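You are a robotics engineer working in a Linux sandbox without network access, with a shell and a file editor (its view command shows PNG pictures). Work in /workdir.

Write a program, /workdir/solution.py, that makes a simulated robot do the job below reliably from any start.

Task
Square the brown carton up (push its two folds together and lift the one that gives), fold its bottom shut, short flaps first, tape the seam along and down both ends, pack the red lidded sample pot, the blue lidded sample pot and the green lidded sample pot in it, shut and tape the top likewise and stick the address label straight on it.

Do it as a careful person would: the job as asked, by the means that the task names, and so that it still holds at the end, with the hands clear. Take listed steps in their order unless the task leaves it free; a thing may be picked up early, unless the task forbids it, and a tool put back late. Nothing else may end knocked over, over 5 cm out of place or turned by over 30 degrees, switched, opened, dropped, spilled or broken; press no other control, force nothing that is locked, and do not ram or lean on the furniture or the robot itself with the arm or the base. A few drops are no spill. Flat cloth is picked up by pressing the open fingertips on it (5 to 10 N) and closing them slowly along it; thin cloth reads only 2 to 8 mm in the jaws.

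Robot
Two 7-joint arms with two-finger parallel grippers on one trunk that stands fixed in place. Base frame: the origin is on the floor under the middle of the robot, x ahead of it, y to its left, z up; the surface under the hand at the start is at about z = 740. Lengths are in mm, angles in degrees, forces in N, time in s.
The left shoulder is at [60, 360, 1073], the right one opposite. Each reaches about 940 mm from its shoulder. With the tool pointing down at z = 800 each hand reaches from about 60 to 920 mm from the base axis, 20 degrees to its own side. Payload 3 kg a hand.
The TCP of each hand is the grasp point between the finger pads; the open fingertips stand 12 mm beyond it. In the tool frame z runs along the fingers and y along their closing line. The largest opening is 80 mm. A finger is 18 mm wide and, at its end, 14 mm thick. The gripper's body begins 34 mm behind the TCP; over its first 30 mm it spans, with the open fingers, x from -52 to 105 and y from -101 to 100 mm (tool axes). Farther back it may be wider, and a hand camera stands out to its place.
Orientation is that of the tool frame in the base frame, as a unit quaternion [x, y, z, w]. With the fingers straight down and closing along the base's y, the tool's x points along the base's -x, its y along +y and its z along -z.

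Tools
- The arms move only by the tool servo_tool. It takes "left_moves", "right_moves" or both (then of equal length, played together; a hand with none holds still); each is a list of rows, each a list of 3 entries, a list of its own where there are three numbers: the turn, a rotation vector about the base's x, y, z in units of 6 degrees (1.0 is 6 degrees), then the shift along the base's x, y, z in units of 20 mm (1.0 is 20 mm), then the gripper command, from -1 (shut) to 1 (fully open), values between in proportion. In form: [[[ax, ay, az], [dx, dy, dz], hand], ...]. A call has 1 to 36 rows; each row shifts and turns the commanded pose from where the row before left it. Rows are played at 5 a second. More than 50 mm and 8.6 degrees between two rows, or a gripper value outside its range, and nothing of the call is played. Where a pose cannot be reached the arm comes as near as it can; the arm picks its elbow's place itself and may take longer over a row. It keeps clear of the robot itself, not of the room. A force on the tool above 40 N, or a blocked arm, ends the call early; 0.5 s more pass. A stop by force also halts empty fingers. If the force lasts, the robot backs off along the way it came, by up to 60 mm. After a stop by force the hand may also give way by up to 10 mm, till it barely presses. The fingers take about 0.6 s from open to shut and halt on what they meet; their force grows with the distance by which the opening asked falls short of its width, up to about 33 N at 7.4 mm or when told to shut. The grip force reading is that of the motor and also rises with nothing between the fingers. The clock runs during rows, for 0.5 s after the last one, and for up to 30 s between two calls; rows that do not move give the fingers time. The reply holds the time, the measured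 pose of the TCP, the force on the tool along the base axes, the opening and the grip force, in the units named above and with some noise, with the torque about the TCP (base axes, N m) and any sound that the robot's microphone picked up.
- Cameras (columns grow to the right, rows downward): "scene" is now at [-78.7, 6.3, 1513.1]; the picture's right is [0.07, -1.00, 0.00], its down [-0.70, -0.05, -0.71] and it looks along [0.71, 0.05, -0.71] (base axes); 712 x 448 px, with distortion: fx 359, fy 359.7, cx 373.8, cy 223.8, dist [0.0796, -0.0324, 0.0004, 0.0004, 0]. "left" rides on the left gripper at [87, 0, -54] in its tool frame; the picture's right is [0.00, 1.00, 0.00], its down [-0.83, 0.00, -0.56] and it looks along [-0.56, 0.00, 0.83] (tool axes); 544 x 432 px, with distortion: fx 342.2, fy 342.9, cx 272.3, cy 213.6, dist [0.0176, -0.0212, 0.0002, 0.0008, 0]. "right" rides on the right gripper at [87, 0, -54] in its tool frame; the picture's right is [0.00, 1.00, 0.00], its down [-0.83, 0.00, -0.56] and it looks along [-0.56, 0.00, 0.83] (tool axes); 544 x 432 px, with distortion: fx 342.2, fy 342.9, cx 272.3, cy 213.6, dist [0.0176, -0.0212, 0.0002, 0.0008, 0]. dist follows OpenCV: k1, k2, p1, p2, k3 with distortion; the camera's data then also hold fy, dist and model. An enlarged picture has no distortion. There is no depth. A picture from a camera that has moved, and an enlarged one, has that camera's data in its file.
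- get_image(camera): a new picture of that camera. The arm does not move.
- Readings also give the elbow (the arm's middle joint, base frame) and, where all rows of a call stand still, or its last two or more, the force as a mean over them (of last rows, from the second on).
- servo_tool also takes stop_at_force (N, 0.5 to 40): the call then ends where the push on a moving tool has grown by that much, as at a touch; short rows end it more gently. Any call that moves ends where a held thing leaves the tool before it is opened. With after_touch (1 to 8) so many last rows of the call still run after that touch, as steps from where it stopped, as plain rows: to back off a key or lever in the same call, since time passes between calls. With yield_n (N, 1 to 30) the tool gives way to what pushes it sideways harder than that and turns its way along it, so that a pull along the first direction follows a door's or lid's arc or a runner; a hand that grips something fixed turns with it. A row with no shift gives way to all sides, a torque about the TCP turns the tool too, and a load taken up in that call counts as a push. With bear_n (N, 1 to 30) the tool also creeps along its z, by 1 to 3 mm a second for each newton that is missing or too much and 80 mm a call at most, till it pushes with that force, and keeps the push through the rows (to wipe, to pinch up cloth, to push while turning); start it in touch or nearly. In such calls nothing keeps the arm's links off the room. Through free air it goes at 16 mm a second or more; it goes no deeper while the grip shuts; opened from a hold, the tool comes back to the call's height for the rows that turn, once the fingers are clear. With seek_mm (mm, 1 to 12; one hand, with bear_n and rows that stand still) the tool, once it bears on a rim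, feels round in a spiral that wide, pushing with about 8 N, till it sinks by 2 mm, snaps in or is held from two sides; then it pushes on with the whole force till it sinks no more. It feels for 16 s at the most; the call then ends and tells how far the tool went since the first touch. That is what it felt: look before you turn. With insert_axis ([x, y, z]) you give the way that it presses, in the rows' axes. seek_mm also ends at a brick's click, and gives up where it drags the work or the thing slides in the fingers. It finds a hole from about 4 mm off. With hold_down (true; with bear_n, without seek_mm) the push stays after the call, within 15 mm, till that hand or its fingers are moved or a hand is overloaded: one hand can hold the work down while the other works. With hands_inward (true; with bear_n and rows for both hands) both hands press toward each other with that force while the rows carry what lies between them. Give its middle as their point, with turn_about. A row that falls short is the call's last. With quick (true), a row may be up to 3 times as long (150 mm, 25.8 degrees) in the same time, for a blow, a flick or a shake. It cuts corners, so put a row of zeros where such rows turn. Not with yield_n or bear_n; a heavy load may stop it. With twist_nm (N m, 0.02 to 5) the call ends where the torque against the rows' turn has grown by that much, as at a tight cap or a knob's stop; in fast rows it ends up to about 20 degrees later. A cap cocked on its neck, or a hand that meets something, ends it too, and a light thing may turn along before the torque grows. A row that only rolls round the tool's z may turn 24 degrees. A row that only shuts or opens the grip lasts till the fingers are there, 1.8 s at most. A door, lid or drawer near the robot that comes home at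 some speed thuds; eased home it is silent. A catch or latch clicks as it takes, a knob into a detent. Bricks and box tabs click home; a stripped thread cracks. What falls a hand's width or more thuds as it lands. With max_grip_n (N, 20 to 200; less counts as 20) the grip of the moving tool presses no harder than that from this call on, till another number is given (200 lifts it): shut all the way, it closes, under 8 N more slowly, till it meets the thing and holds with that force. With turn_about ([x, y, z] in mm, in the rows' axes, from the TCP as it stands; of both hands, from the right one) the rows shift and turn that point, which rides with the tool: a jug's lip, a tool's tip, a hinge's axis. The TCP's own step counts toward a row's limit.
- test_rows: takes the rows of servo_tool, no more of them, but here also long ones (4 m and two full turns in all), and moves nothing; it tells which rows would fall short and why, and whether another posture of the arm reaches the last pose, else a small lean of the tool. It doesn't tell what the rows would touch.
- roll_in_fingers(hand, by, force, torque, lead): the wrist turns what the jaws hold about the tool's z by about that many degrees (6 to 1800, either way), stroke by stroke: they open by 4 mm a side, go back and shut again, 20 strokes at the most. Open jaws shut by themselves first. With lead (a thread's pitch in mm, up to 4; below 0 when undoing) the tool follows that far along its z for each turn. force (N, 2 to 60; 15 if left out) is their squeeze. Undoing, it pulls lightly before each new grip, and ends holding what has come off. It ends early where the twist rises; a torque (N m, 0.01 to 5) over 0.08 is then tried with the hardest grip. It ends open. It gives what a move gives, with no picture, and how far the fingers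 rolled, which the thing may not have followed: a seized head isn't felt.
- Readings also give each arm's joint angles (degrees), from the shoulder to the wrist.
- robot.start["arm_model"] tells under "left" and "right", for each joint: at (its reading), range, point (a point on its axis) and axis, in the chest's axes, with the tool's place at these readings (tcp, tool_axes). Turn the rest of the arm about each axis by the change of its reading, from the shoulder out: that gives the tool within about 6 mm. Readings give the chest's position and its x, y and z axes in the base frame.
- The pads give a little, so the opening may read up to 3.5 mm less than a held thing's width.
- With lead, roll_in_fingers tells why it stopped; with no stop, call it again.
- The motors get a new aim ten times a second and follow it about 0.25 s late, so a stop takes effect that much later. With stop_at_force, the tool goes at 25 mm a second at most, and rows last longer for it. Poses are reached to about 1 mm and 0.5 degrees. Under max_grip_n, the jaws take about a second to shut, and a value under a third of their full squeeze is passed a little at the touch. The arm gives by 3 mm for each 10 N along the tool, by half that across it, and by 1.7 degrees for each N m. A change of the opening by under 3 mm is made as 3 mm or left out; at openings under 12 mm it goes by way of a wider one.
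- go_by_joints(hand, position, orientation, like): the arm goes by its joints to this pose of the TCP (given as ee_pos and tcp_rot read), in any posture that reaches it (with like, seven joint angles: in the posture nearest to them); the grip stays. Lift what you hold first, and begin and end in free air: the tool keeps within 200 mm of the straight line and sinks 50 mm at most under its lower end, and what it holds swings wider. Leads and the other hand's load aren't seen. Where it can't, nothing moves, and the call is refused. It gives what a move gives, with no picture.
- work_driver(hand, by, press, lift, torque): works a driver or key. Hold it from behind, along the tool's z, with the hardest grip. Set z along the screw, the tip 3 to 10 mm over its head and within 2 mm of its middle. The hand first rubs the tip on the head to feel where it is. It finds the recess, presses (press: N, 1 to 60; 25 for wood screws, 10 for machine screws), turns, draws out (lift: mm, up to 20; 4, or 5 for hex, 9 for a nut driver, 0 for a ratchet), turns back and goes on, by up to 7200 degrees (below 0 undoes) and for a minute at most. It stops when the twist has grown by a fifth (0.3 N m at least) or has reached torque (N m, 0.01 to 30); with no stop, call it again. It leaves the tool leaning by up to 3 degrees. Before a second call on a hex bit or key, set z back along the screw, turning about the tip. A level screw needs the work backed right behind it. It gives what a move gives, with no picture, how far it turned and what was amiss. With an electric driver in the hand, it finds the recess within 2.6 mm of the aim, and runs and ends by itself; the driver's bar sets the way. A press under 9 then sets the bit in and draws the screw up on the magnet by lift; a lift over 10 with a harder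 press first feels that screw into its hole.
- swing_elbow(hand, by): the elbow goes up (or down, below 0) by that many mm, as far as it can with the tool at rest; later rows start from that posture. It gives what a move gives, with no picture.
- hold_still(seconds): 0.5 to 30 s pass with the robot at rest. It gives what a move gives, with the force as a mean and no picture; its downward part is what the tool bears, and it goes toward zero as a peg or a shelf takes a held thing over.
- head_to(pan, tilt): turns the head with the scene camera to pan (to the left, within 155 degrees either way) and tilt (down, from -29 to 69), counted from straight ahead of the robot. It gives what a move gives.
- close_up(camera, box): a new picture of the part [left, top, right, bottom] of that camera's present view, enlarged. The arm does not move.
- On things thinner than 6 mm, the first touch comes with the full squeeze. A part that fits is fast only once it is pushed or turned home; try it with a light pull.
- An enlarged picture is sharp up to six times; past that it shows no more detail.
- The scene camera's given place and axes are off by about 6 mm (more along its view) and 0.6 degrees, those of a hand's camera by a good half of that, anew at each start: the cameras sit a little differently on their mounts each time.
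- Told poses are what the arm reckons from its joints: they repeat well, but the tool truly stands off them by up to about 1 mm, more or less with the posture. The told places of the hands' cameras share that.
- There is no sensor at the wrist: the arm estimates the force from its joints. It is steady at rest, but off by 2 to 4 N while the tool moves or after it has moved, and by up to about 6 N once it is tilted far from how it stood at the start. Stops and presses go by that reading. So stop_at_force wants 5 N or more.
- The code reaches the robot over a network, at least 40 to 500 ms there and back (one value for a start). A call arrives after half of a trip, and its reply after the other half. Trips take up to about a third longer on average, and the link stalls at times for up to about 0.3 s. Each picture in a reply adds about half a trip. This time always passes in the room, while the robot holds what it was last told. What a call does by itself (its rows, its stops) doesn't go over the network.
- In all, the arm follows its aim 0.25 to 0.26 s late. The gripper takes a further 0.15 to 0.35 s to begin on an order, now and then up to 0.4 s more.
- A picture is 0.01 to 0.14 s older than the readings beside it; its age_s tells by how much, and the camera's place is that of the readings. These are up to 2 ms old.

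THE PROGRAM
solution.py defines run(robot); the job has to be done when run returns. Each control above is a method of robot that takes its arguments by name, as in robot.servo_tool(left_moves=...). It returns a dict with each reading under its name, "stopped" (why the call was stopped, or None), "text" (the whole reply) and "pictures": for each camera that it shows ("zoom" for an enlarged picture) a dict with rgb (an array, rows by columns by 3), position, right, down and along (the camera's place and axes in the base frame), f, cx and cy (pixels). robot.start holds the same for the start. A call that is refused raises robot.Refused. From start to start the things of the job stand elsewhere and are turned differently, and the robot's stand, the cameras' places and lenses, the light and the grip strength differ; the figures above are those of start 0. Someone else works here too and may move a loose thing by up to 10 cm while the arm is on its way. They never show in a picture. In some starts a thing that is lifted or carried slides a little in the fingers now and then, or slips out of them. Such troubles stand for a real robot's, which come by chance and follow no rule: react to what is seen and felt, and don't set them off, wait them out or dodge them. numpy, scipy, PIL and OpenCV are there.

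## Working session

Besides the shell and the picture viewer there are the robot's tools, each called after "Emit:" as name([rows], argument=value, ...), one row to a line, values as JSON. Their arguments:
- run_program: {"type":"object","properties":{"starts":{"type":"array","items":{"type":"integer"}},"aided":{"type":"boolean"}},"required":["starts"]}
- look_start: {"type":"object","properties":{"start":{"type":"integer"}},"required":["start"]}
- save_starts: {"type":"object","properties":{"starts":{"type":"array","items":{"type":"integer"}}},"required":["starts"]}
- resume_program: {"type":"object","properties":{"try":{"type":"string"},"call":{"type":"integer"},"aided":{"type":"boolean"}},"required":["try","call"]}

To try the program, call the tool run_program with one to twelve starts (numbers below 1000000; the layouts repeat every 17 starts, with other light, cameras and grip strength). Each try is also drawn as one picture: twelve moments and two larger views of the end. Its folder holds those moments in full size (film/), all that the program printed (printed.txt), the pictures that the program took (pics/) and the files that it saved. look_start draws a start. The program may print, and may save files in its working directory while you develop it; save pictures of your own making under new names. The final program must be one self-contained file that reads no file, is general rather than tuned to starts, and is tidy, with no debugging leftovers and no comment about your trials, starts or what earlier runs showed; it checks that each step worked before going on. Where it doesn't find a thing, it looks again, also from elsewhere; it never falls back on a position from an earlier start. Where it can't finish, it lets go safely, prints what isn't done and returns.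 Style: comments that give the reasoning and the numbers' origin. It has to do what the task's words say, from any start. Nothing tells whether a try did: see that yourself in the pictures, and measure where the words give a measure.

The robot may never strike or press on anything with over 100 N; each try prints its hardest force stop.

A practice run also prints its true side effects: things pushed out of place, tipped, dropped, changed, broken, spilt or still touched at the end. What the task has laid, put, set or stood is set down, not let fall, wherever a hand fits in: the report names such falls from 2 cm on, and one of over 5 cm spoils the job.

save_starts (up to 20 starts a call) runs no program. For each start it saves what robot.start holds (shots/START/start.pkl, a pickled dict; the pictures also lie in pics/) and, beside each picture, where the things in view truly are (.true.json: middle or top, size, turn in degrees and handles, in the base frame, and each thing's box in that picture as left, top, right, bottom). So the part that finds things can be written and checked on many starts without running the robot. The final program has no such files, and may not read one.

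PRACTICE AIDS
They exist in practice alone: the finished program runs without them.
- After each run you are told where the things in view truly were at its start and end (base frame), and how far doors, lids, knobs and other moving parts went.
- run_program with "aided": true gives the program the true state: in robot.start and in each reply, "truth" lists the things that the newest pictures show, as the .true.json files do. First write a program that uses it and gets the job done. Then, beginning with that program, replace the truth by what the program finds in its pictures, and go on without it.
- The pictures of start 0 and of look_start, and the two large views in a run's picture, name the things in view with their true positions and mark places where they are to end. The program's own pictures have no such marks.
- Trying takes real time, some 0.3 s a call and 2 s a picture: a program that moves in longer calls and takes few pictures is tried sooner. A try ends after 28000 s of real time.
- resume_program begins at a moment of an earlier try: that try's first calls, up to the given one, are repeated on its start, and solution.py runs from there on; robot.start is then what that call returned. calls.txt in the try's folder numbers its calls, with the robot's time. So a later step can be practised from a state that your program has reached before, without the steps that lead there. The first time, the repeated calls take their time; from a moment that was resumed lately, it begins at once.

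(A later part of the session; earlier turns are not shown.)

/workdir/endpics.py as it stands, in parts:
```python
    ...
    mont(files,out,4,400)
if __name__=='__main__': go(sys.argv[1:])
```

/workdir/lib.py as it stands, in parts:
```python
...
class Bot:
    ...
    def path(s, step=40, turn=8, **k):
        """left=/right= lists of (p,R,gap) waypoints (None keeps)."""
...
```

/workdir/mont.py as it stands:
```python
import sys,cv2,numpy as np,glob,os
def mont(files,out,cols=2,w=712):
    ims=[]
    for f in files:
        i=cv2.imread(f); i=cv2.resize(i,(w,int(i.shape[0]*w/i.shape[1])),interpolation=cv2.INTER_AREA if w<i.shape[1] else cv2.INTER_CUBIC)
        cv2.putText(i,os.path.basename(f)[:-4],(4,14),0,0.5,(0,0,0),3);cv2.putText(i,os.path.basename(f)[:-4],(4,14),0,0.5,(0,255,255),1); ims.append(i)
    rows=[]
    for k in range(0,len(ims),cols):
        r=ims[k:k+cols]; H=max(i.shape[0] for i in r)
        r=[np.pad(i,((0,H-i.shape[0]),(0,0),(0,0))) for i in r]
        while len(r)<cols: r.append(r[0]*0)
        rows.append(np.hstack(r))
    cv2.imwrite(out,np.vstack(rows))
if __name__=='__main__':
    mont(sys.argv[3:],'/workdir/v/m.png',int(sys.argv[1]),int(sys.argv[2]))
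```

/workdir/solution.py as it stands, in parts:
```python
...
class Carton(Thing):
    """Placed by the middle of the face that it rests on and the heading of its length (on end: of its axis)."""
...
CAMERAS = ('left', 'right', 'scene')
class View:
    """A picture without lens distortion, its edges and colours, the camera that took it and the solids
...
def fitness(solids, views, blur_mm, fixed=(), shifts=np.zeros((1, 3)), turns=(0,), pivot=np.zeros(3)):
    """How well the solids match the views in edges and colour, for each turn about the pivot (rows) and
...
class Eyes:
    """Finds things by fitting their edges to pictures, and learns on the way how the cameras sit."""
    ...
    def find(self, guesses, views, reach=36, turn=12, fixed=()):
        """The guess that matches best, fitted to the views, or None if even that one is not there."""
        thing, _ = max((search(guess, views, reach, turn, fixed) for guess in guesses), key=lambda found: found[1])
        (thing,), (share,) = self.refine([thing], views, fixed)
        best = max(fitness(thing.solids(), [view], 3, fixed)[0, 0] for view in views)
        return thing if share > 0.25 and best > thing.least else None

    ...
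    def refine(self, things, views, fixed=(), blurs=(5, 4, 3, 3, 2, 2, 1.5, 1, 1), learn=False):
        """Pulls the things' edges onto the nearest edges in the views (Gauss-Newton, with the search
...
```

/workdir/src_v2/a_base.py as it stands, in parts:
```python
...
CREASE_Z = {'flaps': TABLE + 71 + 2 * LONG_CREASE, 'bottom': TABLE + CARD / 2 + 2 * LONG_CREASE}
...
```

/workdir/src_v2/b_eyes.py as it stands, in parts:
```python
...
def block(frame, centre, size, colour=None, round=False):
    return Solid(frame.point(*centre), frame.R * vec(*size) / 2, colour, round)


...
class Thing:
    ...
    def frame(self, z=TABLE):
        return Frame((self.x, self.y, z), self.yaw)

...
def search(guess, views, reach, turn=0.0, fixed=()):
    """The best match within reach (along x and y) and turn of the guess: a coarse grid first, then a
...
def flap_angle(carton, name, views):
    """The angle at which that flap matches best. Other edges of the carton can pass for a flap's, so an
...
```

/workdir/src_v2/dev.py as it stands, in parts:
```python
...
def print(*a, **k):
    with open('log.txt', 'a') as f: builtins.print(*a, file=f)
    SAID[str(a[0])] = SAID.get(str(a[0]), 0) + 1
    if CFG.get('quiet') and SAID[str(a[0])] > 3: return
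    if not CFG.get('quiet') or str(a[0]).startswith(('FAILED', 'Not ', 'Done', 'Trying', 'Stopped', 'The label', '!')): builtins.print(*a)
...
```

```bash
cd /workdir && sed -n 1300,1634p solution.py
```

```text
        arms.both(pose, [(HALF_L - 40 * sind(a), crease + np.interp(a, [0, 45], [54, 40]) * cosd(a) + 1)
                         for a in steps(0, 88, 6)])
        arms.both(pose, [(62, crease - 27)], step=5)
        arms.both(pose, [(62, 10), (62, 110)], step=12)
        self.park()
        carton = self.look(self.expected, flaps=('far', 'near'))
        require(min(carton.far, carton.near) > 50, 'a short flap stayed up')

    def long_flap(self, side, angle, along, off=0.0, up=0.0):
        """The pose that holds a long flap at an angle. A flap that leans out is pushed by its rim. From
        upright on, the fingertips roll on one spot of its face, since sliding would drag the carton."""
        lean = np.interp(angle, [-25, 20, 70], [0, 40, 50])
        on_rim = np.interp(angle, [-20, 0], [1, 0])
        corner = np.interp(angle + lean, [85, 95], [-FINGER, FINGER])
        reach = np.interp(angle, [-20, 0, 20], [FLAP, 56, 51 - corner])
        y = HALF_W - reach * sind(angle) + CARD / 2 * cosd(angle)
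        z = reach * cosd(angle) + CARD / 2 * sind(angle) - 15 * on_rim
        return self.top_frame().tips((along, side * (y + off), z + up), leaning(side, lean, side * Y), 36, x=corner)

    def shut_together(self):
        """Folds both long flaps at once near the far end, where a short flap lies under the fingers."""
        arms, start = self.arms, min(self.carton.left, self.carton.right)

        def pose(side, angle, off=0.0, up=0.0):
            return self.long_flap(side, angle, 62, off, up)

        arms.both(pose, [(start, 70, 130), (start, 30, 30)])
        arms.both(pose, [(start, 15 * cosd(start), 15 * sind(start))], step=15)
        arms.both(pose, steps(start, SHUT, 5))
        arms.move(right=pose(-1, SHUT, 0, -5), left=pose(1, SHUT), step=5)
        return 62

    def shut_in_turn(self):
        """The short top flaps spring half open: the right hand keeps both down till the left flap covers them."""
        arms, frame, left = self.arms, self.top_frame(), self.carton.left

        def keep(z, y=-48):
            return frame.tips((0, y, z + SHORT_CREASE - LONG_CREASE + CARD / 2), leaning(-1, 12, -Y), 80, x=FINGER)

        def flap(side, angle, off=0.0, up=0.0):
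            return self.long_flap(side, angle, -30 if side > 0 else 62, off, up)

        arms.move(left=flap(1, left, 50, 190), right=keep(200, -130))
        arms.move(left=flap(1, left, 10, 40), right=keep(60))
        arms.move(left=flap(1, left, 10), right=keep(-4), step=6)
        arms.move(left=[flap(1, a) for a in steps(left, SHUT, 5)] + [flap(1, SHUT, 0, -6)])
        arms.move(right=[keep(30, -58), keep(120, -110)], step=20)
        carton = self.look(replace(self.carton, far=SHUT, near=SHUT, left=SHUT), ['right'], ['right'])
        arms.move(right=[flap(-1, carton.right, 30, 150), flap(-1, carton.right, 10, 50)])
        arms.move(right=flap(-1, carton.right, 10), step=15)
        arms.move(right=[flap(-1, a) for a in steps(carton.right, SHUT, 5)] + [flap(-1, SHUT, 0, -5)])
        return -30

    def hold_seam(self, along):
        """The left hand leaves its flap and takes over both at the near end, which frees the right hand."""
        arms = self.arms

        def pose(y, z, gap):
            return self.top_frame().tips((-70, y, z + CARD / 2), rot(Y, -30) @ DOWN, gap, x=FINGER)

        arms.move(left=[self.long_flap(1, a, along) for a in (70, 50, 30)] + [self.long_flap(1, 20, along, 40, 70)])
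        self.look(replace(self.carton, **{**ALL_SHUT, 'left': 40.0}), ['left'], ['left'])
        arms.move(left=[shifted(pose(150, 190, 80), 30 * X), pose(35, 110, 80)])
        arms.move(left=pose(35, 58, 80), step=20)
        arms.move(left=[pose(5, 38, 80), pose(0, 22, 60), pose(0, 5, 50), pose(0, -8, 50)], step=6)
        arms.move(right=self.long_flap(-1, SHUT, 62, 40, 60), step=15)
        arms.nudge('right', vec(-30, -80, 80))
        carton = self.look(replace(self.carton, **ALL_SHUT), ['right'], ['left', 'right'])
        require(min(carton.left, carton.right) > 60, 'a long flap stayed open')     # it would spring back to 45

    def hold_side(self):
        """The left hand moves out of the gun's way, onto the left flap beside the tape."""
        arms, frame, start = self.arms, self.top_frame(), self.arms.aim['left']

        def pose(off, z):
            return frame.tips((0, 52 + off, z + CARD / 2), leaning(1, 45, Y), 80, x=FINGER)

        arms.move(left=shifted(start, 40 * Z), step=10)
        arms.move(left=[shifted(start, vec(0, 160, 80)), pose(70, 50), pose(0, 12)])
        arms.move(left=pose(0, -8), step=6)

    # ---- tape

    def seal(self):
        self.hold_seam(self.shut_in_turn() if self.carton.right < -20 else self.shut_together())
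        self.tape()
        carton = self.look(replace(self.carton, **ALL_SHUT), flaps=('left', 'right'))
        require(min(carton.left, carton.right) > 60, 'the tape does not hold the flaps')
        self.carton = replace(carton, **ALL_SHUT)

    def tape(self):
        """Tapes the seam while the left hand holds the carton, a second time if the first strip is in doubt."""
        arms, hold = self.arms, self.arms.aim['left']
        self.fetch_gun()
        arms.move(left=hold, right=self.gun_pose(115, 40, -10))
        arms.nudge('left', -np.clip((16 - arms.force('left')[2]) / STIFFNESS, 0, 4) * Z)
        require(arms.force('left')[2] > 10, 'the left hand does not hold the carton against the pull of the tape')
        for halfway in (self.hold_side, lambda: None):
            whole = self.lay_strip(halfway)
            if self.inspect_gun() < 12 and whole:       # half of what the tape laps over each flap
                break
        else:
            raise Failed('the tape does not run along the seam from wall to wall in one piece')
        self.return_gun()
        arms.nudge('left', vec(0, 20, 40), step=15)
        self.park()

    def gun_pose(self, x, z, lean, frame=None):
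        """The roller's axle at x and z from the middle of the seam, the handle leaning toward the robot."""
        frame = frame or self.top_frame()
        gun = frame.R @ rot(-Y, lean) @ np.column_stack([-Z, X, -Y])
        return self.gun.correct(Pose(frame.point(x, 0, z + CARD / 2) - gun @ ROLLER, gun @ DOWN))

    def fetch_gun(self):
        def grip_of(gun):
            rest = gun.frame(gun.foot + HANDLE_HEIGHT - 2)
            return Pose(rest.point(GUN_GRIP, 0, 0), rest.R @ DOWN, 44)

        for _ in range(3):
            self.park('right')
            # The head's weight twists the grip with 0.3 N m, nearly all that weak jaws hold: no jerk on top of it.
            grip = self.pick('tape gun', grip_of, 21.8, np.r_[np.cumsum(steps(4, 20, 2)), 170])
            self.gun, self.release = Held(0, 0, 0, self.loose['tape gun'], grip), self.return_gun
            self.arms.move(right=Pose(vec(650, grip.p[1] + 60, self.gun_pose(0, 40, 0).p[2])), step=20)
            self.inspect_gun()
            if max(-self.gun.x, self.gun.y) < 10:       # else the pads are too far back, or half off the handle
                return
            self.return_gun()
        raise Failed('the tape gun does not stay in the fingers')

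    def inspect_gun(self):
        """Held upright and to the right of the scene camera, where the hand does not hide it, the gun shows
        how it sits in the fingers. Returns how far its roller has slid across the seam since the last time."""
        aside = Frame((STATION_X, -145, self.top_frame().origin[2]), 0)
        self.arms.move(right=self.gun_pose(115, 40, -10, aside), step=20)
        before = replace(self.gun, hand=self.arms.aim['right'])
        views = self.eyes.take((), before.hand.p, 260)
        seen = self.eyes.in_hand(before, views, range(-66, 7, 6), range(-6, 25, 6))
        require(seen, 'the tape gun sits badly in the hand')
        self.gun, roller = seen, DOWN.T @ ROLLER
        return abs((seen.place_of(roller) - before.place_of(roller)) @ self.top_frame().R[:, 1])

    def return_gun(self):
        arms, high = self.arms, self.gun_pose(0, 70, 0).p[2]
        x, y, z = arms.aim['right'].p
        arms.move(right=[Pose(vec(x, y, max(z, high))), Pose(vec(min(x, 620), self.carton.y - 200, high))])
        self.put_back(self.gun.correct(self.gun.grip), 250)

    def lay_strip(self, halfway):
        """Rolls one strip up the far wall, along the seam and down the near wall, and pulls it off there.
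        Returns whether it was heard to run off the roll (a rip every 30 mm) all the way and to part only then.

        The roller touches a wall with its axle at x = 116 and the top at z = 12.5; the tape takes from about
        5 N on. It ends about 8 mm short of the walls' middle, to keep off the tails of the other seam."""
        arms, tail = self.arms, -42

        def roll(*points, step=5):
            arms.sounds.clear()
            arms.move(right=[self.gun_pose(*point) for point in points], step=step, turn=4)
            return set(arms.sounds)

        # A push across the gun pries weak jaws open before the tape takes. It still grows as they are pried
        # further, so it deepens till the tape is heard. That needs a moment at rest, and the roller sinks by
        # a fifth of the way that the gun gives.
        roll((126, 30, -5), (126, tail, -5), step=20)
        free_force, free_torque = arms.force('right')[2], arms.torque('right')[1]
        x, far = 108, set()
        for z, deeper in ((tail, 24), (tail + 14, 12), (tail + 28, 6)):
            for x in range(x, x - deeper - 1, -6):
                if roll(*[(x, z + (112 - x) / 5, -5)] * 3):
                    break
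            far.update(arms.sounds)
            require(far, 'the tape does not take on the far wall')
        # The jaws cannot force the roller over an edge, so it goes round through the air and draws the tape
        # after it. Held back at the far edge it would twist the wrist by -0.8 N m, against +0.4 on the top.
        top = roll((125, -10, -5), (124, 10, -15), (113, 19, -15), (101, 19, -15), (99, 8, -15), (87, 8, -15))
        require(arms.torque('right')[1] > free_torque - 0.2, 'the tape gun is caught at the far edge')
        # The push on the top, meant to be 9 N, tells better than a picture how far the gun juts from the hand.
        missing = 9 - (arms.force('right')[2] - free_force)
        self.gun = replace(self.gun, x=self.gun.x + np.clip(missing / STIFFNESS, -4, 4))
        top |= roll((87, 8, -15), (30, 8, -10))
        halfway()
        top |= roll((-50, 8, 0), (-90, 8, 0), (-100, 9, 0))
        # On the near wall the gun lies level and pushes lengthwise: a push across it would add to the
        # leverage of its own weight and pry weak jaws open.
        top |= roll((-112, 13, 0), *np.linspace((-122, 6, 20), (-124, -10, 86), 12), step=10)
        for x in (-110, -107, -104):
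            near = roll((-122, -10, 86), (x, -10, 86), (x, tail, 86))
            if near:
                break
        roll((-130, tail, 60), (-140, -26, 40), (-150, -10, 20), (-140, 50, 0), (-110, 70, 0), step=10)
        return far == top == near == {'rip'}

    # ---- pots

    def pack(self):
        self.park()
        for colour in POT_SLOTS:
            if f'{colour} pot' in self.loose:
                self.pack_pot(colour)
        self.park('right')
        carton = self.look(self.carton)
        views = self.eyes.take(SIDE)
        for colour in POT_SLOTS:
            pot = Pot(carton.x, carton.y, colour=colour, foot=CARTON_FLOOR)
            require(self.eyes.find([pot], views, 90, fixed=carton.solids()), f'the {colour} pot is not in the carton')

    def pack_pot(self, colour):
        """Takes a pot by its lid with leaning fingers and lowers it in tilted, till its foot is 7 mm over the
        floor: the gripper is too wide to go deeper into the carton."""
        arms, frame, name = self.arms, self.top_frame(), f'{colour} pot'
        x, y, heading, tilt, lean = POT_SLOTS[colour]
        height, drop, carry = POT_HEIGHT + TIP - 10.5, 7, 980        # the tips reach 10.5 mm down the lid
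        R = leaning(1, lean, -Y)

        def grip_of(pot):
            """Turned as little as lets the open fingers down beside the pot without touching other things."""
            at = pot.frame(pot.foot + height).origin
            tips = np.array(list(product((-13, 0, 13), (-47, -30, 30, 47), [TIP])))
            turns = sorted(range(-75, 76, 15), key=abs)
            others = self.others(pot)
            blocked = [hidden(at + tips @ (rot(Z, turn) @ R).T, at + 9999 * Z, others).sum() for turn in turns]
            return Pose(at, rot(Z, turns[np.argmin(blocked)]) @ R, 58)

        arms.move(right=Pose(vec(*grip_of(self.loose[name]).p[:2], carry + 20), R))
        grip = self.pick(name, grip_of, 47, [carry - BOARD_TOP - height])
        self.release = lambda: (arms.move(right=Pose(vec(*arms.aim['right'].p[:2], carry))), self.put_back(grip, 190))
        tilted = rot(Z, heading) @ rot(Y, tilt)
        foot = vec(x, y, drop + POT_RADIUS * abs(sind(tilt)))
        foot += rot(Z, heading) @ X * np.sign(tilt) * POT_RADIUS * (1 - cosd(tilt))
        at = frame.point(*(foot + tilted @ Z * height)) + (CARTON_FLOOR - frame.origin[2]) * Z
        arms.move(right=[Pose(vec(*at[:2], carry), frame.R @ rot(Z, heading) @ R), Pose(R=frame.R @ tilted @ R)])
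        arms.move(right=Pose(at + 25 * Z), step=20)
        arms.move(right=Pose(at), step=5)
        self.release = None
        arms.move(right=Pose(gap=60))
        del self.loose[name]
        arms.move(right=Pose(vec(*at[:2], carry + 10)), step=20)

    # ---- label

    def dab(self, x, y, z):
        """The right hand's shut fingertips over the top, leaning away from the left hand."""
        return self.top_frame().tips((x, y, z + CARD / 2), rot(Z, 40) @ leaning(-1, 30, -Y), 0, x=FINGER)

    def lay_label(self):
        """Pinches the label's free end, peels it up and lays it along the top, far end first. The right
        hand pins that end down, so that the label stays behind when the left one lets go."""
        arms, top = self.arms, self.top_frame()

        def pinch(frame, x, y, z, gap, dip=42):
            """Places the tip of the lower finger, which takes 14 mm of the 30 that jut out of the feeder.
            With less dip, the wrist cannot bend up far enough."""
            return frame.tips((x - LABEL_LENGTH / 2 + 14, y, z), rot(Y, dip - 90) @ down(Y), gap, y=-gap / 2)

        def poses(feeder):
            frame = feeder.frame(FEEDER_TOP)
            return [view_pose(frame.origin, feeder.yaw, 12, 300), view_pose(frame.origin, feeder.yaw, 12, 190),
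                    pinch(frame, -60, 0, 6, 50)]

        def lay(x, z, gap=0):
            return held.correct(pinch(top, x, LABEL_ASIDE, z, gap, 45))

        def back_on_feeder():
            arms.nudge('left', 100 * Z)
            arms.move(left=[pinch(feeder, 10, 0, 170, 0), pinch(feeder, 0, 0, 20, 0)], step=20)
            arms.move(left=[pinch(feeder, 0, 0, 10, 30)] * 3 + [pinch(feeder, -60, 0, 20, 30)], step=10)

        self.park()
        self.feeder = self.approach('left', self.feeder, poses, ELBOW_OUT)
        feeder = self.feeder.frame(FEEDER_TOP)
        arms.move(left=[pinch(feeder, -30, 0, -15, 34), pinch(feeder, -3, 0, -15, 34)], step=10)
        # The lower finger rises almost straight up as the jaws shut; on its own slant it would shove the feeder.
        arms.move(left=[pinch(feeder, 4 - 7 * part, 0, 11 - 26 * part, 34 * part) for part in steps(1, 0, 0.125)[1:]])
        arms.move(left=Pose(gap=0))
        self.release = back_on_feeder
        arms.move(left=pinch(feeder, 6, 0, 35, 0), step=5)
        arms.move(left=pinch(feeder, 10, 0, 170, 0), step=15)
        # In the fingers it points along them and droops by about 7 degrees.
        held = Held(0, 0, 0, self.feeder.label(), pinch(feeder, 0, 0, 0, 0, -7))
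        arms.go_by_joints('left', lay(8, 150), ELBOW_OUT)
        for heading, tilt in ((150, 35), (120, 45)):
            arms.move(left=lay(8, 120), right=view_pose(top.point(-10, LABEL_ASIDE, 80), heading, tilt, 260), step=25)
            views = self.eyes.take(['right'])
            seen = self.eyes.in_hand(replace(held, hand=arms.aim['left']), views, range(-12, 13, 6), (-6, 0, 6))
            if seen:
                break
        require(seen, 'the label is not in the hand')
        held = seen
        arms.move(left=lay(8, 70), right=self.dab(80, -110, 120), step=15)
        self.release = None
        arms.move(left=[lay(8, 36), lay(4, 25), lay(1, 19)], step=5)
        arms.move(right=self.dab(38, 12, 25), step=25)
        arms.move(right=self.dab(38, 12, -4), step=5)       # about 9 N
        arms.move(left=[lay(-3, 16, 10)] * 3 + [lay(-19, 18, 10), lay(-33, 26, 10)], step=4)
        arms.move(left=lay(-60, 90, 10), step=20)

    def press_label(self):
        """Dabs the label down from end to end, since wiping would drag the carton, and measures how it lies."""
        arms = self.arms
        self.park('left')
        arms.move(right=self.dab(38, 12, 12), step=8)
        arms.move(right=[self.dab(x, LABEL_ASIDE, z) for x in (38, 12, -12, -38) for z in (12, -4, -4, -4, 12)], step=6)
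        arms.move(right=self.dab(0, -60, 100))
        carton = self.look(self.carton)
        guess = Label(carton.x, carton.y, carton.yaw, CREASE_Z['bottom'] + CARD / 2)
        label = self.eyes.find([guess], self.eyes.take(SIDE), 60, 30)
        require(label, 'the label is not on the carton')
        print(f'The label lies {abs(label.yaw - carton.yaw):.0f} degrees off the line of the carton.')

    def push_back(self):
        """The carton's near end juts over the table's edge; two fingers on its top slide it back."""
        arms, top, by = self.arms, self.top_frame(), FINAL_X - self.carton.x

        def pose(x, z):
            return shifted(top.tips((0, 0, z + CARD / 2), DOWN, 80), x * X)

        self.park('left')
        arms.move(right=[pose(0, 100), pose(0, 15)])
        arms.move(right=[pose(0, -5), pose(by, -5), pose(by, 15)], step=6)       # about 7 N
        self.park()
        require(self.look(replace(self.carton, x=FINAL_X)).x > FINAL_X - 20, 'the carton did not slide')
        self.park()


def run(robot):
    job = Job(robot)
    plan = job.plan()
    for index, (_, step) in enumerate(plan):
        try:
            job.attempt(step)
        except (Failed, robot.Refused) as trouble:
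            print(f'Stopped, as {trouble}. Not done: {"; ".join(name for name, _ in plan[index:])}.')
            return
    print('Done.')
```

```bash
cd /workdir && python3 -c "
from mont import mont
d='runs/121_start50/pics/'
mont([d+n+'.png' for n in '377_zoom 390_zoom 388_left 389_right 395_zoom 393_left 446_zoom 459_zoom'.split()],'v/m.png',4,420)"; head -3 runs/121_start50/calls.txt
```

```text
1 1.1 s head_to
2 3.1 s servo_tool
3 3.2 s get_image
```

View /workdir/v/m.png

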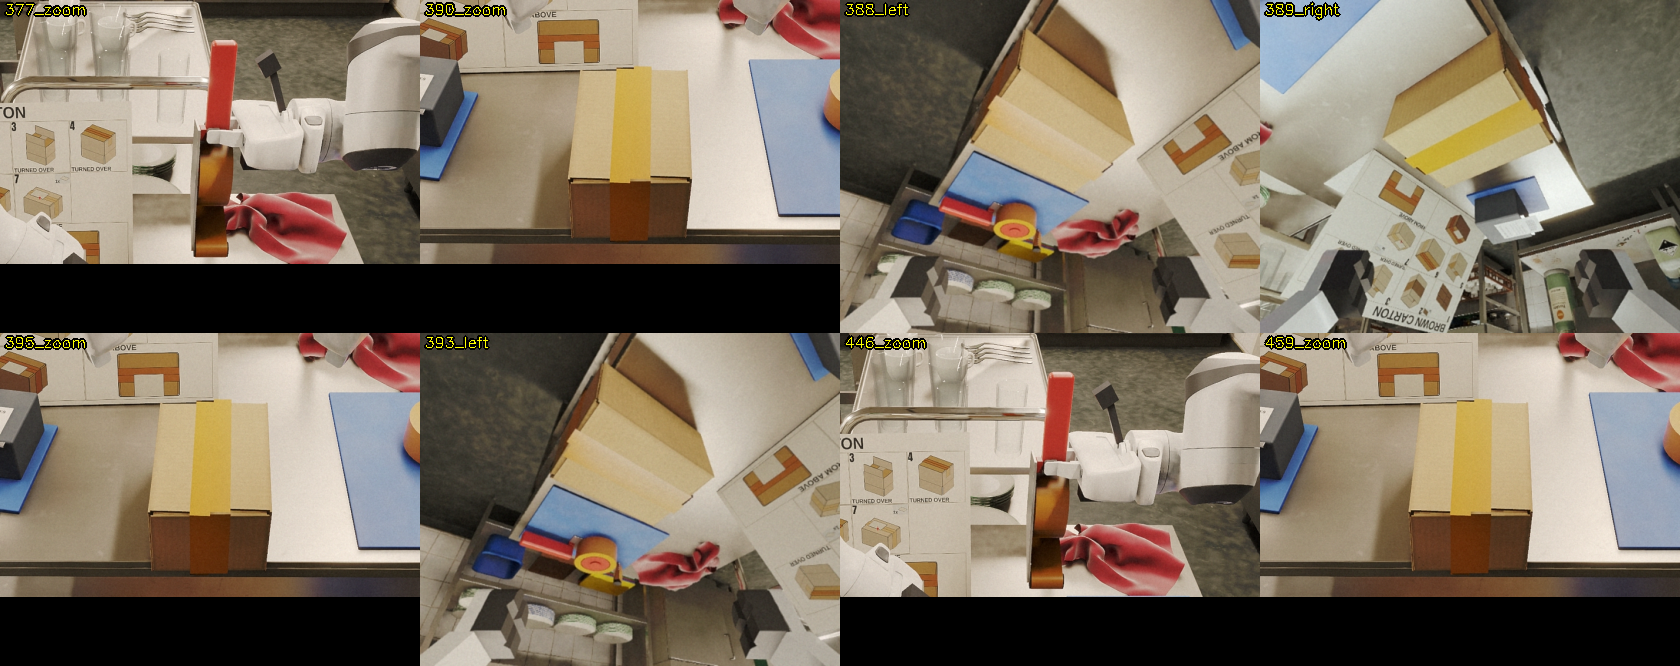

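```bash
cd /workdir && sed -n 563,668p solution.py; cat runs/121_start50/pics/388_left.json | tr -d ' \n' | cut -c1-700; echo; ls *.py | tr '\n' ' '; cat mk
```

```text
        """From 0 to 1, how much each pixel has that colour."""
        if colour not in self._maps:
            light, a, b = cv2.split(self.lab)
            chroma = np.hypot(a, b)
            if colour == 'white':
                match = np.clip((light - 50) / 15, 0, 1) * np.clip((16 - chroma) / 6, 0, 1)
            else:
                hue, spread, least = COLOURS[colour]
                off = abs(nearest(np.degrees(np.arctan2(b, a)), hue, 360) - hue)
                match = np.clip((spread - off) / 10, 0, 1) * np.clip((chroma - least) / 6, 0, 1)
            self._maps[colour] = match
        return self._maps[colour]

    def edges_near(self, pixels, normals, blur):
        """How far along its normal each pixel is from an edge that runs its way, and how sure that is."""
        reach = int(2.5 * blur + 2)
        shifts = np.arange(-reach, reach + 1)
        at = np.float32(pixels[:, None] + shifts[:, None] * normals[:, None])
        xx, xy, yy = np.moveaxis(cv2.remap(self.slopes, at[..., 0], at[..., 1], cv2.INTER_LINEAR), 2, 0)
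        u, v = normals[:, :1], normals[:, 1:]
        across = np.maximum(u * u * xx + 2 * u * v * xy + v * v * yy, 0)
        contrast = np.sqrt(across) / self.grain
        before, here, after = contrast[:, :-2], contrast[:, 1:-1], contrast[:, 2:]
        peak = (here > before) & (here >= after)
        offsets = shifts[1:-1] + peak * (after - before) / (2 * np.maximum(2 * here - before - after, 1e-6))
        aligned = (across / (xx + yy + 1e-9))[:, 1:-1] ** 6
        weights = peak * aligned * here ** 2 / (here ** 2 + 9) * np.exp(-0.5 * (offsets / blur) ** 2)
        total = weights.sum(1)
        return (weights * offsets).sum(1) / (total + 1e-9), np.minimum(total, 1)


def fitness(solids, views, blur_mm, fixed=(), shifts=np.zeros((1, 3)), turns=(0,), pivot=np.zeros(3)):
    """How well the solids match the views in edges and colour, for each turn about the pivot (rows) and
    each shift (columns). The fixed solids only hide them."""
    size = max(np.linalg.norm(solid.axes) for solid in solids)
    edges, faces = Marks(solids, size / 6), Marks(solids, size / 4, faces=True)
    colours = np.array([solid.colour or '' for solid in solids])[faces.index]
    score = np.zeros((len(turns), len(shifts)))
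    for view in views:
        moved = np.float32(view.local(pivot + shifts) - view.local(pivot))[:, None]
        blur = int(np.clip(round(blur_mm * view.focal[0] / np.linalg.norm(solids[0].centre - view.eye)), 1, 16))
        for marks in (edges, faces):
            points, ways = marks.on(solids)
            shown = ~hidden(points, view.eye, solids + list(fixed))
            if marks is faces:
                shown &= colours != ''
            if not shown.any():
                continue
            if marks is faces:
                names, layer = np.unique(colours[shown], return_inverse=True)
                maps = np.array([view.colour_map(name) for name in names]) * 0.4
            else:
                maps = view.edge_map(blur)
            for row, turn in enumerate(turns):
                R = rot(Z, turn)
                turned = (points[shown] - pivot) @ R.T + pivot
                if marks is edges:
                    u, v = view.normals(turned, ways[shown] @ R.T).T
                    layer = np.round(np.arctan2(v, u) / np.pi * view.BINS).astype(int) % view.BINS
                pixels = view.pixels(np.float32(view.local(turned)) + moved)
                inside = view.inside(pixels)
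                u, v = np.moveaxis((pixels * inside[..., None] + 0.5).astype(np.int32), 2, 0)
                score[row] += (maps[layer, v, u] * inside).mean(1, dtype=np.float32)
    return score / len(views)


def search(guess, views, reach, turn=0.0, fixed=()):
    """The best match within reach (along x and y) and turn of the guess: a coarse grid first, then a
    fine one round each of its three best places. Returns the thing and its fitness."""
    def tried(thing, reach, turn, step):
        xs, ys = (np.arange(-int(r / step), int(r / step) + 1) * step for r in np.broadcast_to(reach, 2))
        shifts = np.array(list(product(xs, ys, [0])))
        turns = steps(-turn, turn, step / 2) if turn and 'yaw' in thing.freedoms else [0.0]
        score = fitness(thing.solids(), views, 0.8 * step, fixed, shifts, turns, thing.frame().origin)
        while True:
            row, column = np.unravel_index(score.argmax(), score.shape)
            dx, dy, _ = shifts[column]
            yield replace(thing, x=thing.x + dx, y=thing.y + dy, yaw=thing.yaw + turns[row]), score.max()
            score[:, np.linalg.norm(shifts - shifts[column], axis=1) < 2.5 * step] = -1

    step = 6.0 if isinstance(guess, Pot) else 12.0
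    coarse = tried(guess, reach, turn, step)
    return max((next(tried(next(coarse)[0], step, min(turn, step / 2), step / 4)) for _ in range(3)),
               key=lambda found: found[1])


def flap_angle(carton, name, views):
    """The angle at which that flap matches best. Other edges of the carton can pass for a flap's, so an
    angle far from the expected one has to win by a margin."""
    def match(angle):
        solids = replace(carton, **{name: angle}).solids()
        flap = solids.pop(3 * ('right', 'far', 'left', 'near').index(name) + 1)
        return fitness([flap], views, 3, solids)[0, 0] + 0.15 * np.exp(-((angle - getattr(carton, name)) / 20) ** 2)

    return max(np.arange(-90, SHUT + 1, 6), key=match)


class Eyes:
    """Finds things by fitting their edges to pictures, and learns on the way how the cameras sit."""

    def __init__(self, arms):
        self.arms, self.scene = arms, None
        self.mounts = np.zeros((len(CAMERAS), 6))
        # The stated errors of the cameras' places and axes, as an information matrix.
        errors = np.array([[3, 3, 4, .3, .3, .3]] * 2 + [[5, 5, 9, .5, .5, .5]])
        self.known = np.diag(errors.ravel() ** -2.0)
{"position":[450.6,197.1,1145.9],"right":[0.8179,0.5753,-0.0031],"down":[0.3939,-0.5561,0.7318],"along":[0.4193,-0.5998,-0.6814],"f":342.2,"cx":272.3,"cy":213.6,"fy":342.9,"dist":[0.0176,-0.0212,0.0002,0.0008,0],"model":"radial","age_s":0.043}

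card.py data.py dry.py edge.py endpics.py ex.py exp.py exp_head.py fit.py fit2.py fit3.py fit4.py fit5.py kin.py lay.py lib.py lk.py lk2.py mont.py room.py room2.py s2.py scan.py solution.py sub.py t1.py t10.py t11.py t12.py t2.py t3.py t4.py t5.py t6.py t7.py t8.py t9.py tails.py tik.py vis.py #!/bin/bash
# mk [truth] [stop=N] [from RUN STAGE] | final
cd /workdir
python3 - "$@" <<'P'
import sys,json,glob,pickle
a=sys.argv[1:]; cfg={}
src=''.join(open('src/'+f).read() for f in ('a_base.py','b_eyes.py','c_job.py'))
SNAPS={"grip), self.return_gun":'gun lifted',"before = replace(self.gun, hand=self.arms.aim['right'])":'gun aside','top |= roll((87, 8, -15), (30, 8, -10))':'gun mid','Pose(R=frame.R @ tilted @ R)])':'pot held'}
if 'final' not in a:
    for k,v in SNAPS.items(): assert src.count(k)==1,k; src=src.replace(k,k+'; self.snap(%r)'%v)
    src+=open('src/dev.py').read()
for i,x in enumerate(a):
    if x in('truth','joints','quiet'): cfg[x]=1
    if '=' in x: k,v=x.split('='); cfg[k]=float(v)
    if x=='from':
        r=(a[i+1]+':*').split(':'); d=glob.glob('runs/%03d_start%s'%(int(r[0]),r[1]))[0]; cfg['state']='/workdir/%s/state%02d.pkl'%(d,int(a[i+2]))
        print('resume',d[5:],'call',pickle.load(open(cfg['state'],'rb'))['n'])
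json.dump(cfg,open('cfg.json','w')); open('solution.py','w').write(src); compile(src,'s','exec')
P
```

```bash
cd /workdir && cat > flapchk.py <<'E'
import sys,json,glob,os,cv2,numpy as np
import importlib.util
sp=importlib.util.spec_from_file_location('S','/workdir/solution.py'); S=importlib.util.module_from_spec(sp); sys.modules['S']=S; sp.loader.exec_module(S)
from dataclasses import replace
class A: pass
def views(run,n,eyes):
    out=[]
    for k,(f,cam) in enumerate((('left','left'),('right','right'),('zoom','scene'))):
        p=f'runs/{run}/pics/{n-2+k:03d}_{f}'
        d=json.load(open(p+'.json')); d['rgb']=cv2.imread(p+'.png')[...,::-1]
        out.append(S.View(cam,d,eyes.mounts[S.CAMERAS.index(cam)],[]))
    return out
def curves(run,n,rests):
    eyes=S.Eyes(None); V=views(run,n,eyes)
    c=eyes.find([S.Carton(605,-20,0,rests,**S.ALL_SHUT)],V,170,24)
    (c,),sh=eyes.refine([c],V,learn=True)
    res={}
    for name in('left','right'):
        r=[]
        for a in np.arange(-90,91,6):
            solids=replace(c,**{name:a}).solids(); flap=solids.pop(3*('right','far','left','near').index(name)+1)
            r.append([S.fitness([flap],[v],3,solids)[0,0] for v in V])
        res[name]=np.array(r)
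    return c,res,V
if __name__=='__main__':
    np.set_printoptions(precision=2,suppress=True,linewidth=200)
    c,res,V=curves(sys.argv[1],int(sys.argv[2]),sys.argv[3]); print(c)
    for k,r in res.items():
        print(k); print(np.arange(-90,91,6)[::2]); print(r.T[:,::2]); print(r.mean(1)[::2])
E
python3 flapchk.py 121_start50 390 bottom
```

```text
Carton(x=np.float64(604.5899536343236), y=np.float64(-18.632925912373636), yaw=np.float64(-2.157794535141554), rests_on='bottom', shear=np.float64(92.93797390698138), far=90.0, near=90.0, left=90.0, right=90.0)
left
[-90 -78 -66 -54 -42 -30 -18  -6   6  18  30  42  54  66  78  90]
[[0.41 0.38 0.35 0.59 0.42 0.49 0.55 0.53 0.68 0.56 0.57 0.62 0.63 0.68 0.72 0.81]
 [0.3  0.28 0.26 0.22 0.19 0.13 0.12 0.11 0.12 0.26 0.21 0.69 0.56 0.79 0.63 0.83]
 [0.65 0.52 0.49 0.49 0.49 0.4  0.43 0.39 0.86 0.54 0.55 0.74 0.52 0.58 0.73 0.75]]
[0.45 0.39 0.37 0.43 0.37 0.34 0.37 0.34 0.55 0.45 0.44 0.68 0.57 0.68 0.7  0.8 ]
right
[-90 -78 -66 -54 -42 -30 -18  -6   6  18  30  42  54  66  78  90]
[[0.3  0.21 0.1  0.09 0.12 0.08 0.1  0.09 0.15 0.06 0.08 0.93 0.5  0.7  0.51 0.64]
 [0.46 0.42 0.35 0.61 0.47 0.66 0.61 0.55 0.63 0.57 0.59 0.74 0.8  0.74 0.66 0.72]
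 [0.23 0.14 0.14 0.14 0.15 0.12 0.12 0.2  0.62 0.49 0.48 0.76 0.47 0.6  0.64 0.73]]
[0.33 0.25 0.2  0.28 0.25 0.29 0.28 0.28 0.47 0.37 0.39 0.81 0.59 0.68 0.6  0.7 ]
```

```bash
cd /workdir && for f in runs/1[01][0-9]_*/printed.txt runs/12*/printed.txt runs/09*/printed.txt; do grep -H -E "Trying again|Stopped" $f; done | sed 's/runs\///; s/\/printed.txt//' | cut -c1-150 | tail -60; ls -d runs/1[012][0-9]_* runs/09* | wc -l; python3 -c "
from mont import mont
a='runs/120_start45/pics/';d='runs/121_start50/pics/'
mont([a+n+'_right.png' for n in '243 245 252 254'.split()]+[d+n+'_right.png' for n in '261 263 270 272'.split()],'v/m.png',4,360)"; sed -n 243,256p runs/120_start45/calls.txt | tr '\n' ';'
```

```text
100_start18:Trying again: stopped in row 12 (right hand): the held thing left the tool; the commanded pose is now the measured one.
100_start18:Trying again: the tape gun is not to be seen.
100_start25:Trying again: the tape gun is not in the hand.
100_start25:Trying again: the carton did not slide.
100_start26:Trying again: the green pot is not in the hand.
101_start27:Trying again: stopped in row 18 (left hand): the force on the tool passed its limit at 40 N (the readings are from after the stop); the co
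101_start29:Trying again: the tape does not run along the seam from wall to wall in one piece.
101_start30:Trying again: the tape does not run along the seam from wall to wall in one piece.
110_start29:Trying again: the tape does not take on the far wall.
110_start29:Trying again: the tape does not take on the far wall.
110_start30:Trying again: the tape does not run along the seam from wall to wall in one piece.
110_start30:Trying again: the tape does not run along the seam from wall to wall in one piece.
110_start32:Trying again: the tape does not run along the seam from wall to wall in one piece.
110_start32:Trying again: the tape does not run along the seam from wall to wall in one piece.
117_start36:Trying again: the tape does not take on the far wall.
117_start36:Trying again: the tape does not take on the far wall.
118_start30:Trying again: stopped in row 1 (right hand): the held thing left the tool; the commanded pose is now the measured one.
118_start30:Trying again: the tape gun is not to be seen.
118_start38:Trying again: a pose was out of reach.
118_start38:Trying again: the tape gun sits badly in the hand.
118_start38:Trying again: the tape does not take on the far wall.
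119_start38:Trying again: a pose was out of reach.
120_start45:Trying again: the blue pot is not in the hand.
121_start50:Trying again: the blue pot is not in the hand.
121_start50:Trying again: the tape does not hold the flaps.
095_start17:Trying again: the red pot is not in the hand.
095_start18:Trying again: the tape does not run from wall to wall in one piece.
095_start18:Trying again: the tape does not run from wall to wall in one piece.
097_start18:Trying again: the tape gun is not in the hand.
80
243 511.0 s get_image;244 511.1 s get_image;245 516.4 s servo_tool;246 518.3 s servo_tool;247 519.6 s servo_tool;248 522.6 s servo_tool;249 526.4 s servo_tool;250 528.1 s servo_tool;251 531.3 s servo_tool;252 536.5 s servo_tool;253 541.2 s go_by_joints;254 543.4 s servo_tool;255 543.5 s get_image;256 543.6 s get_image;
```

View /workdir/v/m.png

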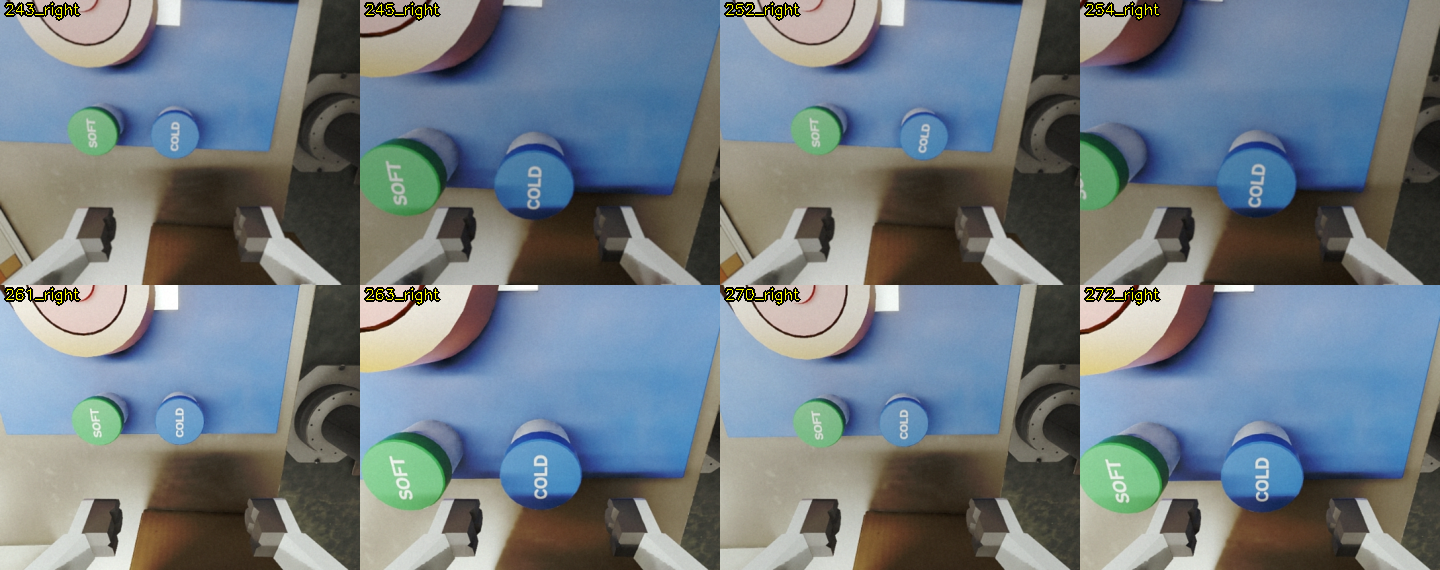

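```bash
cd /workdir && cat > tapechk.py <<'E'
import sys,glob,os,numpy as np
from flapchk import S,views
from dataclasses import dataclass,replace
from multiprocessing import Pool
@dataclass
class Tape(S.Thing):
    z: float=0
    w: float=48
    freedoms=('y','yaw','w')
    def solids(self): return [S.block(self.frame(self.z),(0,0,0),(S.LENGTH+2*S.CARD,self.w,0.2))]
def one(a):
    run,n,rests=a
    eyes=S.Eyes(None); V=views(run,n,eyes)
    c=eyes.find([S.Carton(605,-20,0,rests,**S.ALL_SHUT)],V,170,24)
    if not c: return a,None
    (c,),sh=eyes.refine([c],V,learn=True)
    g=Tape(c.x,c.y,c.yaw,S.CREASE_Z[rests]+S.CARD/2)
    t,f=S.search(g,V,(0,12),6)
    (t,),(share,)=eyes.refine([t],V)
    return a,[t.y-c.y,t.yaw-c.yaw,t.w,share]+[S.fitness(t.solids(),[v],3)[0,0] for v in V]
jobs=[]
for d in sorted(glob.glob('runs/12[01]_*')):
    P=sorted(glob.glob(d+'/pics/*.png'))
    n=[int(os.path.basename(P[i])[:3]) for i in range(2,len(P)) if 'zoom' in P[i] and 'right' in P[i-1] and 'left' in P[i-2]]
    jobs+=[(d[5:],[k for k in n if k>170][0],'flaps'),(d[5:],n[-3],'bottom')]
jobs.append(('121_start50',390,'bottom'))
if __name__=='__main__':
    np.set_printoptions(precision=2,suppress=True,linewidth=200)
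    with Pool(4) as p:
        for a,r in p.imap(one,jobs): print(a,np.array(r))
E
OMP_NUM_THREADS=1 python3 tapechk.py
```

```text
('120_start40', 186, 'flaps') [-1.16 -0.56 47.68  0.67  0.42  0.68 -0.01]
('120_start40', 362, 'bottom') [ 0.63  0.39 47.68  0.45  0.52  0.75  0.12]
('120_start42', 185, 'flaps') [ 0.61 -0.33 47.21  0.7   0.61  0.73  0.75]
('120_start42', 363, 'bottom') [ 0.78 -0.06 47.39  0.71  0.72  0.69  0.74]
('120_start43', 186, 'flaps') [ 0.5  -0.31 47.49  0.69  0.52  0.73  0.78]
('120_start43', 370, 'bottom') [ 0.34 -0.05 47.63  0.71  0.73  0.73  0.78]
('120_start44', 187, 'flaps') [ 0.55 -0.36 47.12  0.69  0.41  0.73  0.77]
('120_start44', 365, 'bottom') [ 0.53  0.05 47.15  0.65  0.46  0.74  0.77]
('120_start45', 186, 'flaps') [ 0.68 -0.31 47.38  0.76  0.73  0.69  0.77]
('120_start45', 373, 'bottom') [ 0.62 -0.03 47.25  0.7   0.54  0.74  0.77]
('120_start46', 186, 'flaps') [ 0.75 -0.35 47.61  0.49  0.7   0.73  0.12]
('120_start46', 373, 'bottom') [ 0.85 -0.16 47.88  0.48  0.72  0.74  0.12]
('121_start47', 188, 'flaps') [ 0.54 -0.22 47.32  0.68  0.43  0.71  0.74]
('121_start47', 366, 'bottom') [ 0.86  0.08 47.54  0.66  0.51  0.71  0.74]
('121_start48', 189, 'flaps') [ 0.41 -0.13 47.24  0.66  0.43  0.74  0.75]
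('121_start48', 367, 'bottom') [ 1.5   0.23 47.58  0.59  0.44  0.72  0.69]
('121_start49', 184, 'flaps') [ 0.37 -0.01 47.61  0.67  0.46  0.72  0.77]
('121_start49', 360, 'bottom') [ 0.5   0.17 47.65  0.67  0.63  0.73  0.77]
('121_start50', 205, 'flaps') [ 0.52 -0.23 47.43  0.64  0.46  0.74  0.76]
('121_start50', 459, 'bottom') [ 0.73  0.07 47.5   0.64  0.67  0.73  0.75]
('121_start51', 187, 'flaps') [ 0.28 -0.14 47.63  0.7   0.47  0.71  0.77]
('121_start51', 372, 'bottom') [ 0.48  0.1  47.75  0.68  0.57  0.73  0.75]
('121_start52', 187, 'flaps') [ 0.4  -0.28 47.37  0.73  0.67  0.73  0.76]
('121_start52', 375, 'bottom') [ 0.61 -0.04 47.46  0.69  0.49  0.72  0.77]
('121_start53', 187, 'flaps') [ 0.47 -0.25 47.43  0.69  0.41  0.74  0.76]
('121_start53', 366, 'bottom') [ 1.    0.15 47.62  0.67  0.5   0.65  0.78]
('121_start54', 186, 'flaps') [ 0.37  0.06 47.57  0.69  0.46  0.69  0.78]
('121_start54', 371, 'bottom') [ 1.3   0.33 47.66  0.66  0.48  0.72  0.7 ]
('121_start55', 188, 'flaps') [ 0.91 -0.29 47.2   0.69  0.67  0.75  0.72]
('121_start55', 378, 'bottom') [ 1.08 -0.03 47.22  0.69  0.61  0.73  0.75]
('121_start56', 187, 'flaps') [ 0.4  -0.17 47.29  0.72  0.73  0.73  0.77]
('121_start56', 365, 'bottom') [ 0.62  0.12 47.51  0.69  0.52  0.73  0.75]
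('121_start58', 188, 'flaps') [ 1.23 -0.41 47.47  0.75  0.68  0.71  0.76]
('121_start58', 367, 'bottom') [ 0.77  0.12 47.63  0.71  0.67  0.71  0.77]
('121_start50', 390, 'bottom') [ 0.67  0.09 47.52  0.64  0.62  0.71  0.76]
```

```bash
cd /workdir && cat > tapeneg.py <<'E'
import sys,glob,os,numpy as np
from flapchk import S,views
from tapechk import Tape
from dataclasses import replace
from multiprocessing import Pool
Tape.freedoms=('y','yaw')
def one(a):
    run,n,rests=a
    eyes=S.Eyes(None); V=views(run,n,eyes)
    c=eyes.find([S.Carton(605,-20,0,rests,**S.ALL_SHUT)],V,170,24)
    if not c: return a,None
    c=replace(c,**{k:S.flap_angle(c,k,V) for k in('left','right')})
    (c,),sh=eyes.refine([c],V,learn=True)
    g=Tape(c.x,c.y,c.yaw,S.CREASE_Z[rests]+S.CARD/2)
    t,f=S.search(g,V,(0,12),6)
    (t,),(share,)=eyes.refine([t],V)
    return a,[c.left,c.right,t.y-c.y,t.yaw-c.yaw,share]+[S.fitness(t.solids(),[v],3)[0,0] for v in V]
jobs=[]
for d in ['117_start36','110_start29','118_start38','118_start30','100_start18','110_start30','121_start47','121_start52']:
    P=sorted(glob.glob('runs/'+d+'/pics/*.png'))
    n=[int(os.path.basename(P[i])[:3]) for i in range(2,len(P)) if 'zoom' in P[i] and 'right' in P[i-1] and 'left' in P[i-2]]
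    jobs+=[(d,k,'flaps') for k in n if 110<k<300][:4]
if __name__=='__main__':
    np.set_printoptions(precision=2,suppress=True,linewidth=200)
    with Pool(4) as p:
        for a,r in p.imap(one,jobs): print(a,np.array(r))
E
sed -i 's/^jobs=\[\]$/jobs=[]/' tapechk.py; OMP_NUM_THREADS=1 python3 tapeneg.py
```

```text
multiprocessing.pool.RemoteTraceback: 
"""
Traceback (most recent call last):
  File "/workdir/tapeneg.py", line 9, in one
    eyes=S.Eyes(None); V=views(run,n,eyes)
                         ~~~~~^^^^^^^^^^^^
  File "/workdir/flapchk.py", line 10, in views
    d=json.load(open(p+'.json')); d['rgb']=cv2.imread(p+'.png')[...,::-1]
                ~~~~^^^^^^^^^^^
FileNotFoundError: [Errno 2] No such file or directory: 'runs/117_start36/pics/128_left.json'
"""

The above exception was the direct cause of the following exception:

Traceback (most recent call last):
  File "/workdir/tapeneg.py", line 26, in <module>
    for a,r in p.imap(one,jobs): print(a,np.array(r))
               ~~~~~~^^^^^^^^^^
FileNotFoundError: [Errno 2] No such file or directory: 'runs/117_start36/pics/128_left.json'
```

```bash
cd /workdir && sed -i "s/and 'left' in P\[i-2\]\]/and P[i-2].endswith('%03d_left.png'%(int(os.path.basename(P[i])[:3])-2))]/" tapeneg.py; OMP_NUM_THREADS=1 python3 tapeneg.py
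```

```text
('117_start36', 172, 'flaps') [ 90.    90.   -24.12  -0.02   0.37   0.35   0.31   0.35]
('117_start36', 231, 'flaps') [ 90.    90.   -24.    -0.03   0.37   0.3    0.33   0.39]
('110_start29', 181, 'flaps') [90.   90.    0.08 -0.26  0.69  0.58  0.75  0.78]
('110_start29', 192, 'flaps') None
('110_start29', 203, 'flaps') [89.3  90.   23.84  0.61  0.24  0.36  0.23  0.17]
('110_start29', 219, 'flaps') None
('118_start38', 111, 'flaps') [-1.62  0.44  9.74  0.28  0.16  0.12  0.37  0.13]
('118_start38', 183, 'flaps') [90.   90.    0.93 -0.1   0.75  0.66  0.74  0.73]
('118_start38', 194, 'flaps') None
('118_start38', 205, 'flaps') [90.   90.   14.77  1.25  0.27  0.31  0.23  0.28]
('118_start30', 112, 'flaps') [-2.34  0.5  -3.8   5.68  0.14  0.25  0.29  0.15]
('118_start30', 161, 'flaps') [53.52 52.68  7.   -0.29  0.25  0.23  0.14  0.35]
('100_start18', 112, 'flaps') [90.   90.    0.83  0.14  0.22  0.33  0.34  0.09]
('100_start18', 179, 'flaps') [90.   90.    0.78 -0.23  0.67  0.45  0.72  0.76]
('100_start18', 220, 'flaps') [90.   90.    0.69 -0.25  0.69  0.44  0.73  0.76]
('110_start30', 179, 'flaps') [90.   90.    0.32 -0.05  0.65  0.41  0.74  0.72]
('110_start30', 190, 'flaps') None
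('110_start30', 201, 'flaps') [90.   90.   28.27  2.67  0.17  0.37  0.22  0.28]
('110_start30', 217, 'flaps') None
('121_start47', 117, 'flaps') [90.    0.12 -4.5   6.33  0.13  0.24  0.21  0.16]
('121_start47', 188, 'flaps') [90.   90.    0.64 -0.24  0.66  0.44  0.71  0.71]
('121_start47', 199, 'flaps') None
('121_start47', 210, 'flaps') [ 90.    90.   -25.71  -0.72   0.25   0.28   0.3    0.22]
('121_start52', 117, 'flaps') [-0.27 90.    0.64 -2.25  0.15  0.24  0.35  0.14]
('121_start52', 187, 'flaps') [90.   90.    0.47 -0.3   0.71  0.67  0.73  0.75]
('121_start52', 199, 'flaps') [90.   90.    0.6   0.89  0.17  0.1   0.29  0.19]
('121_start52', 210, 'flaps') [90.   90.   23.74  1.82  0.26  0.36  0.29  0.21]
```

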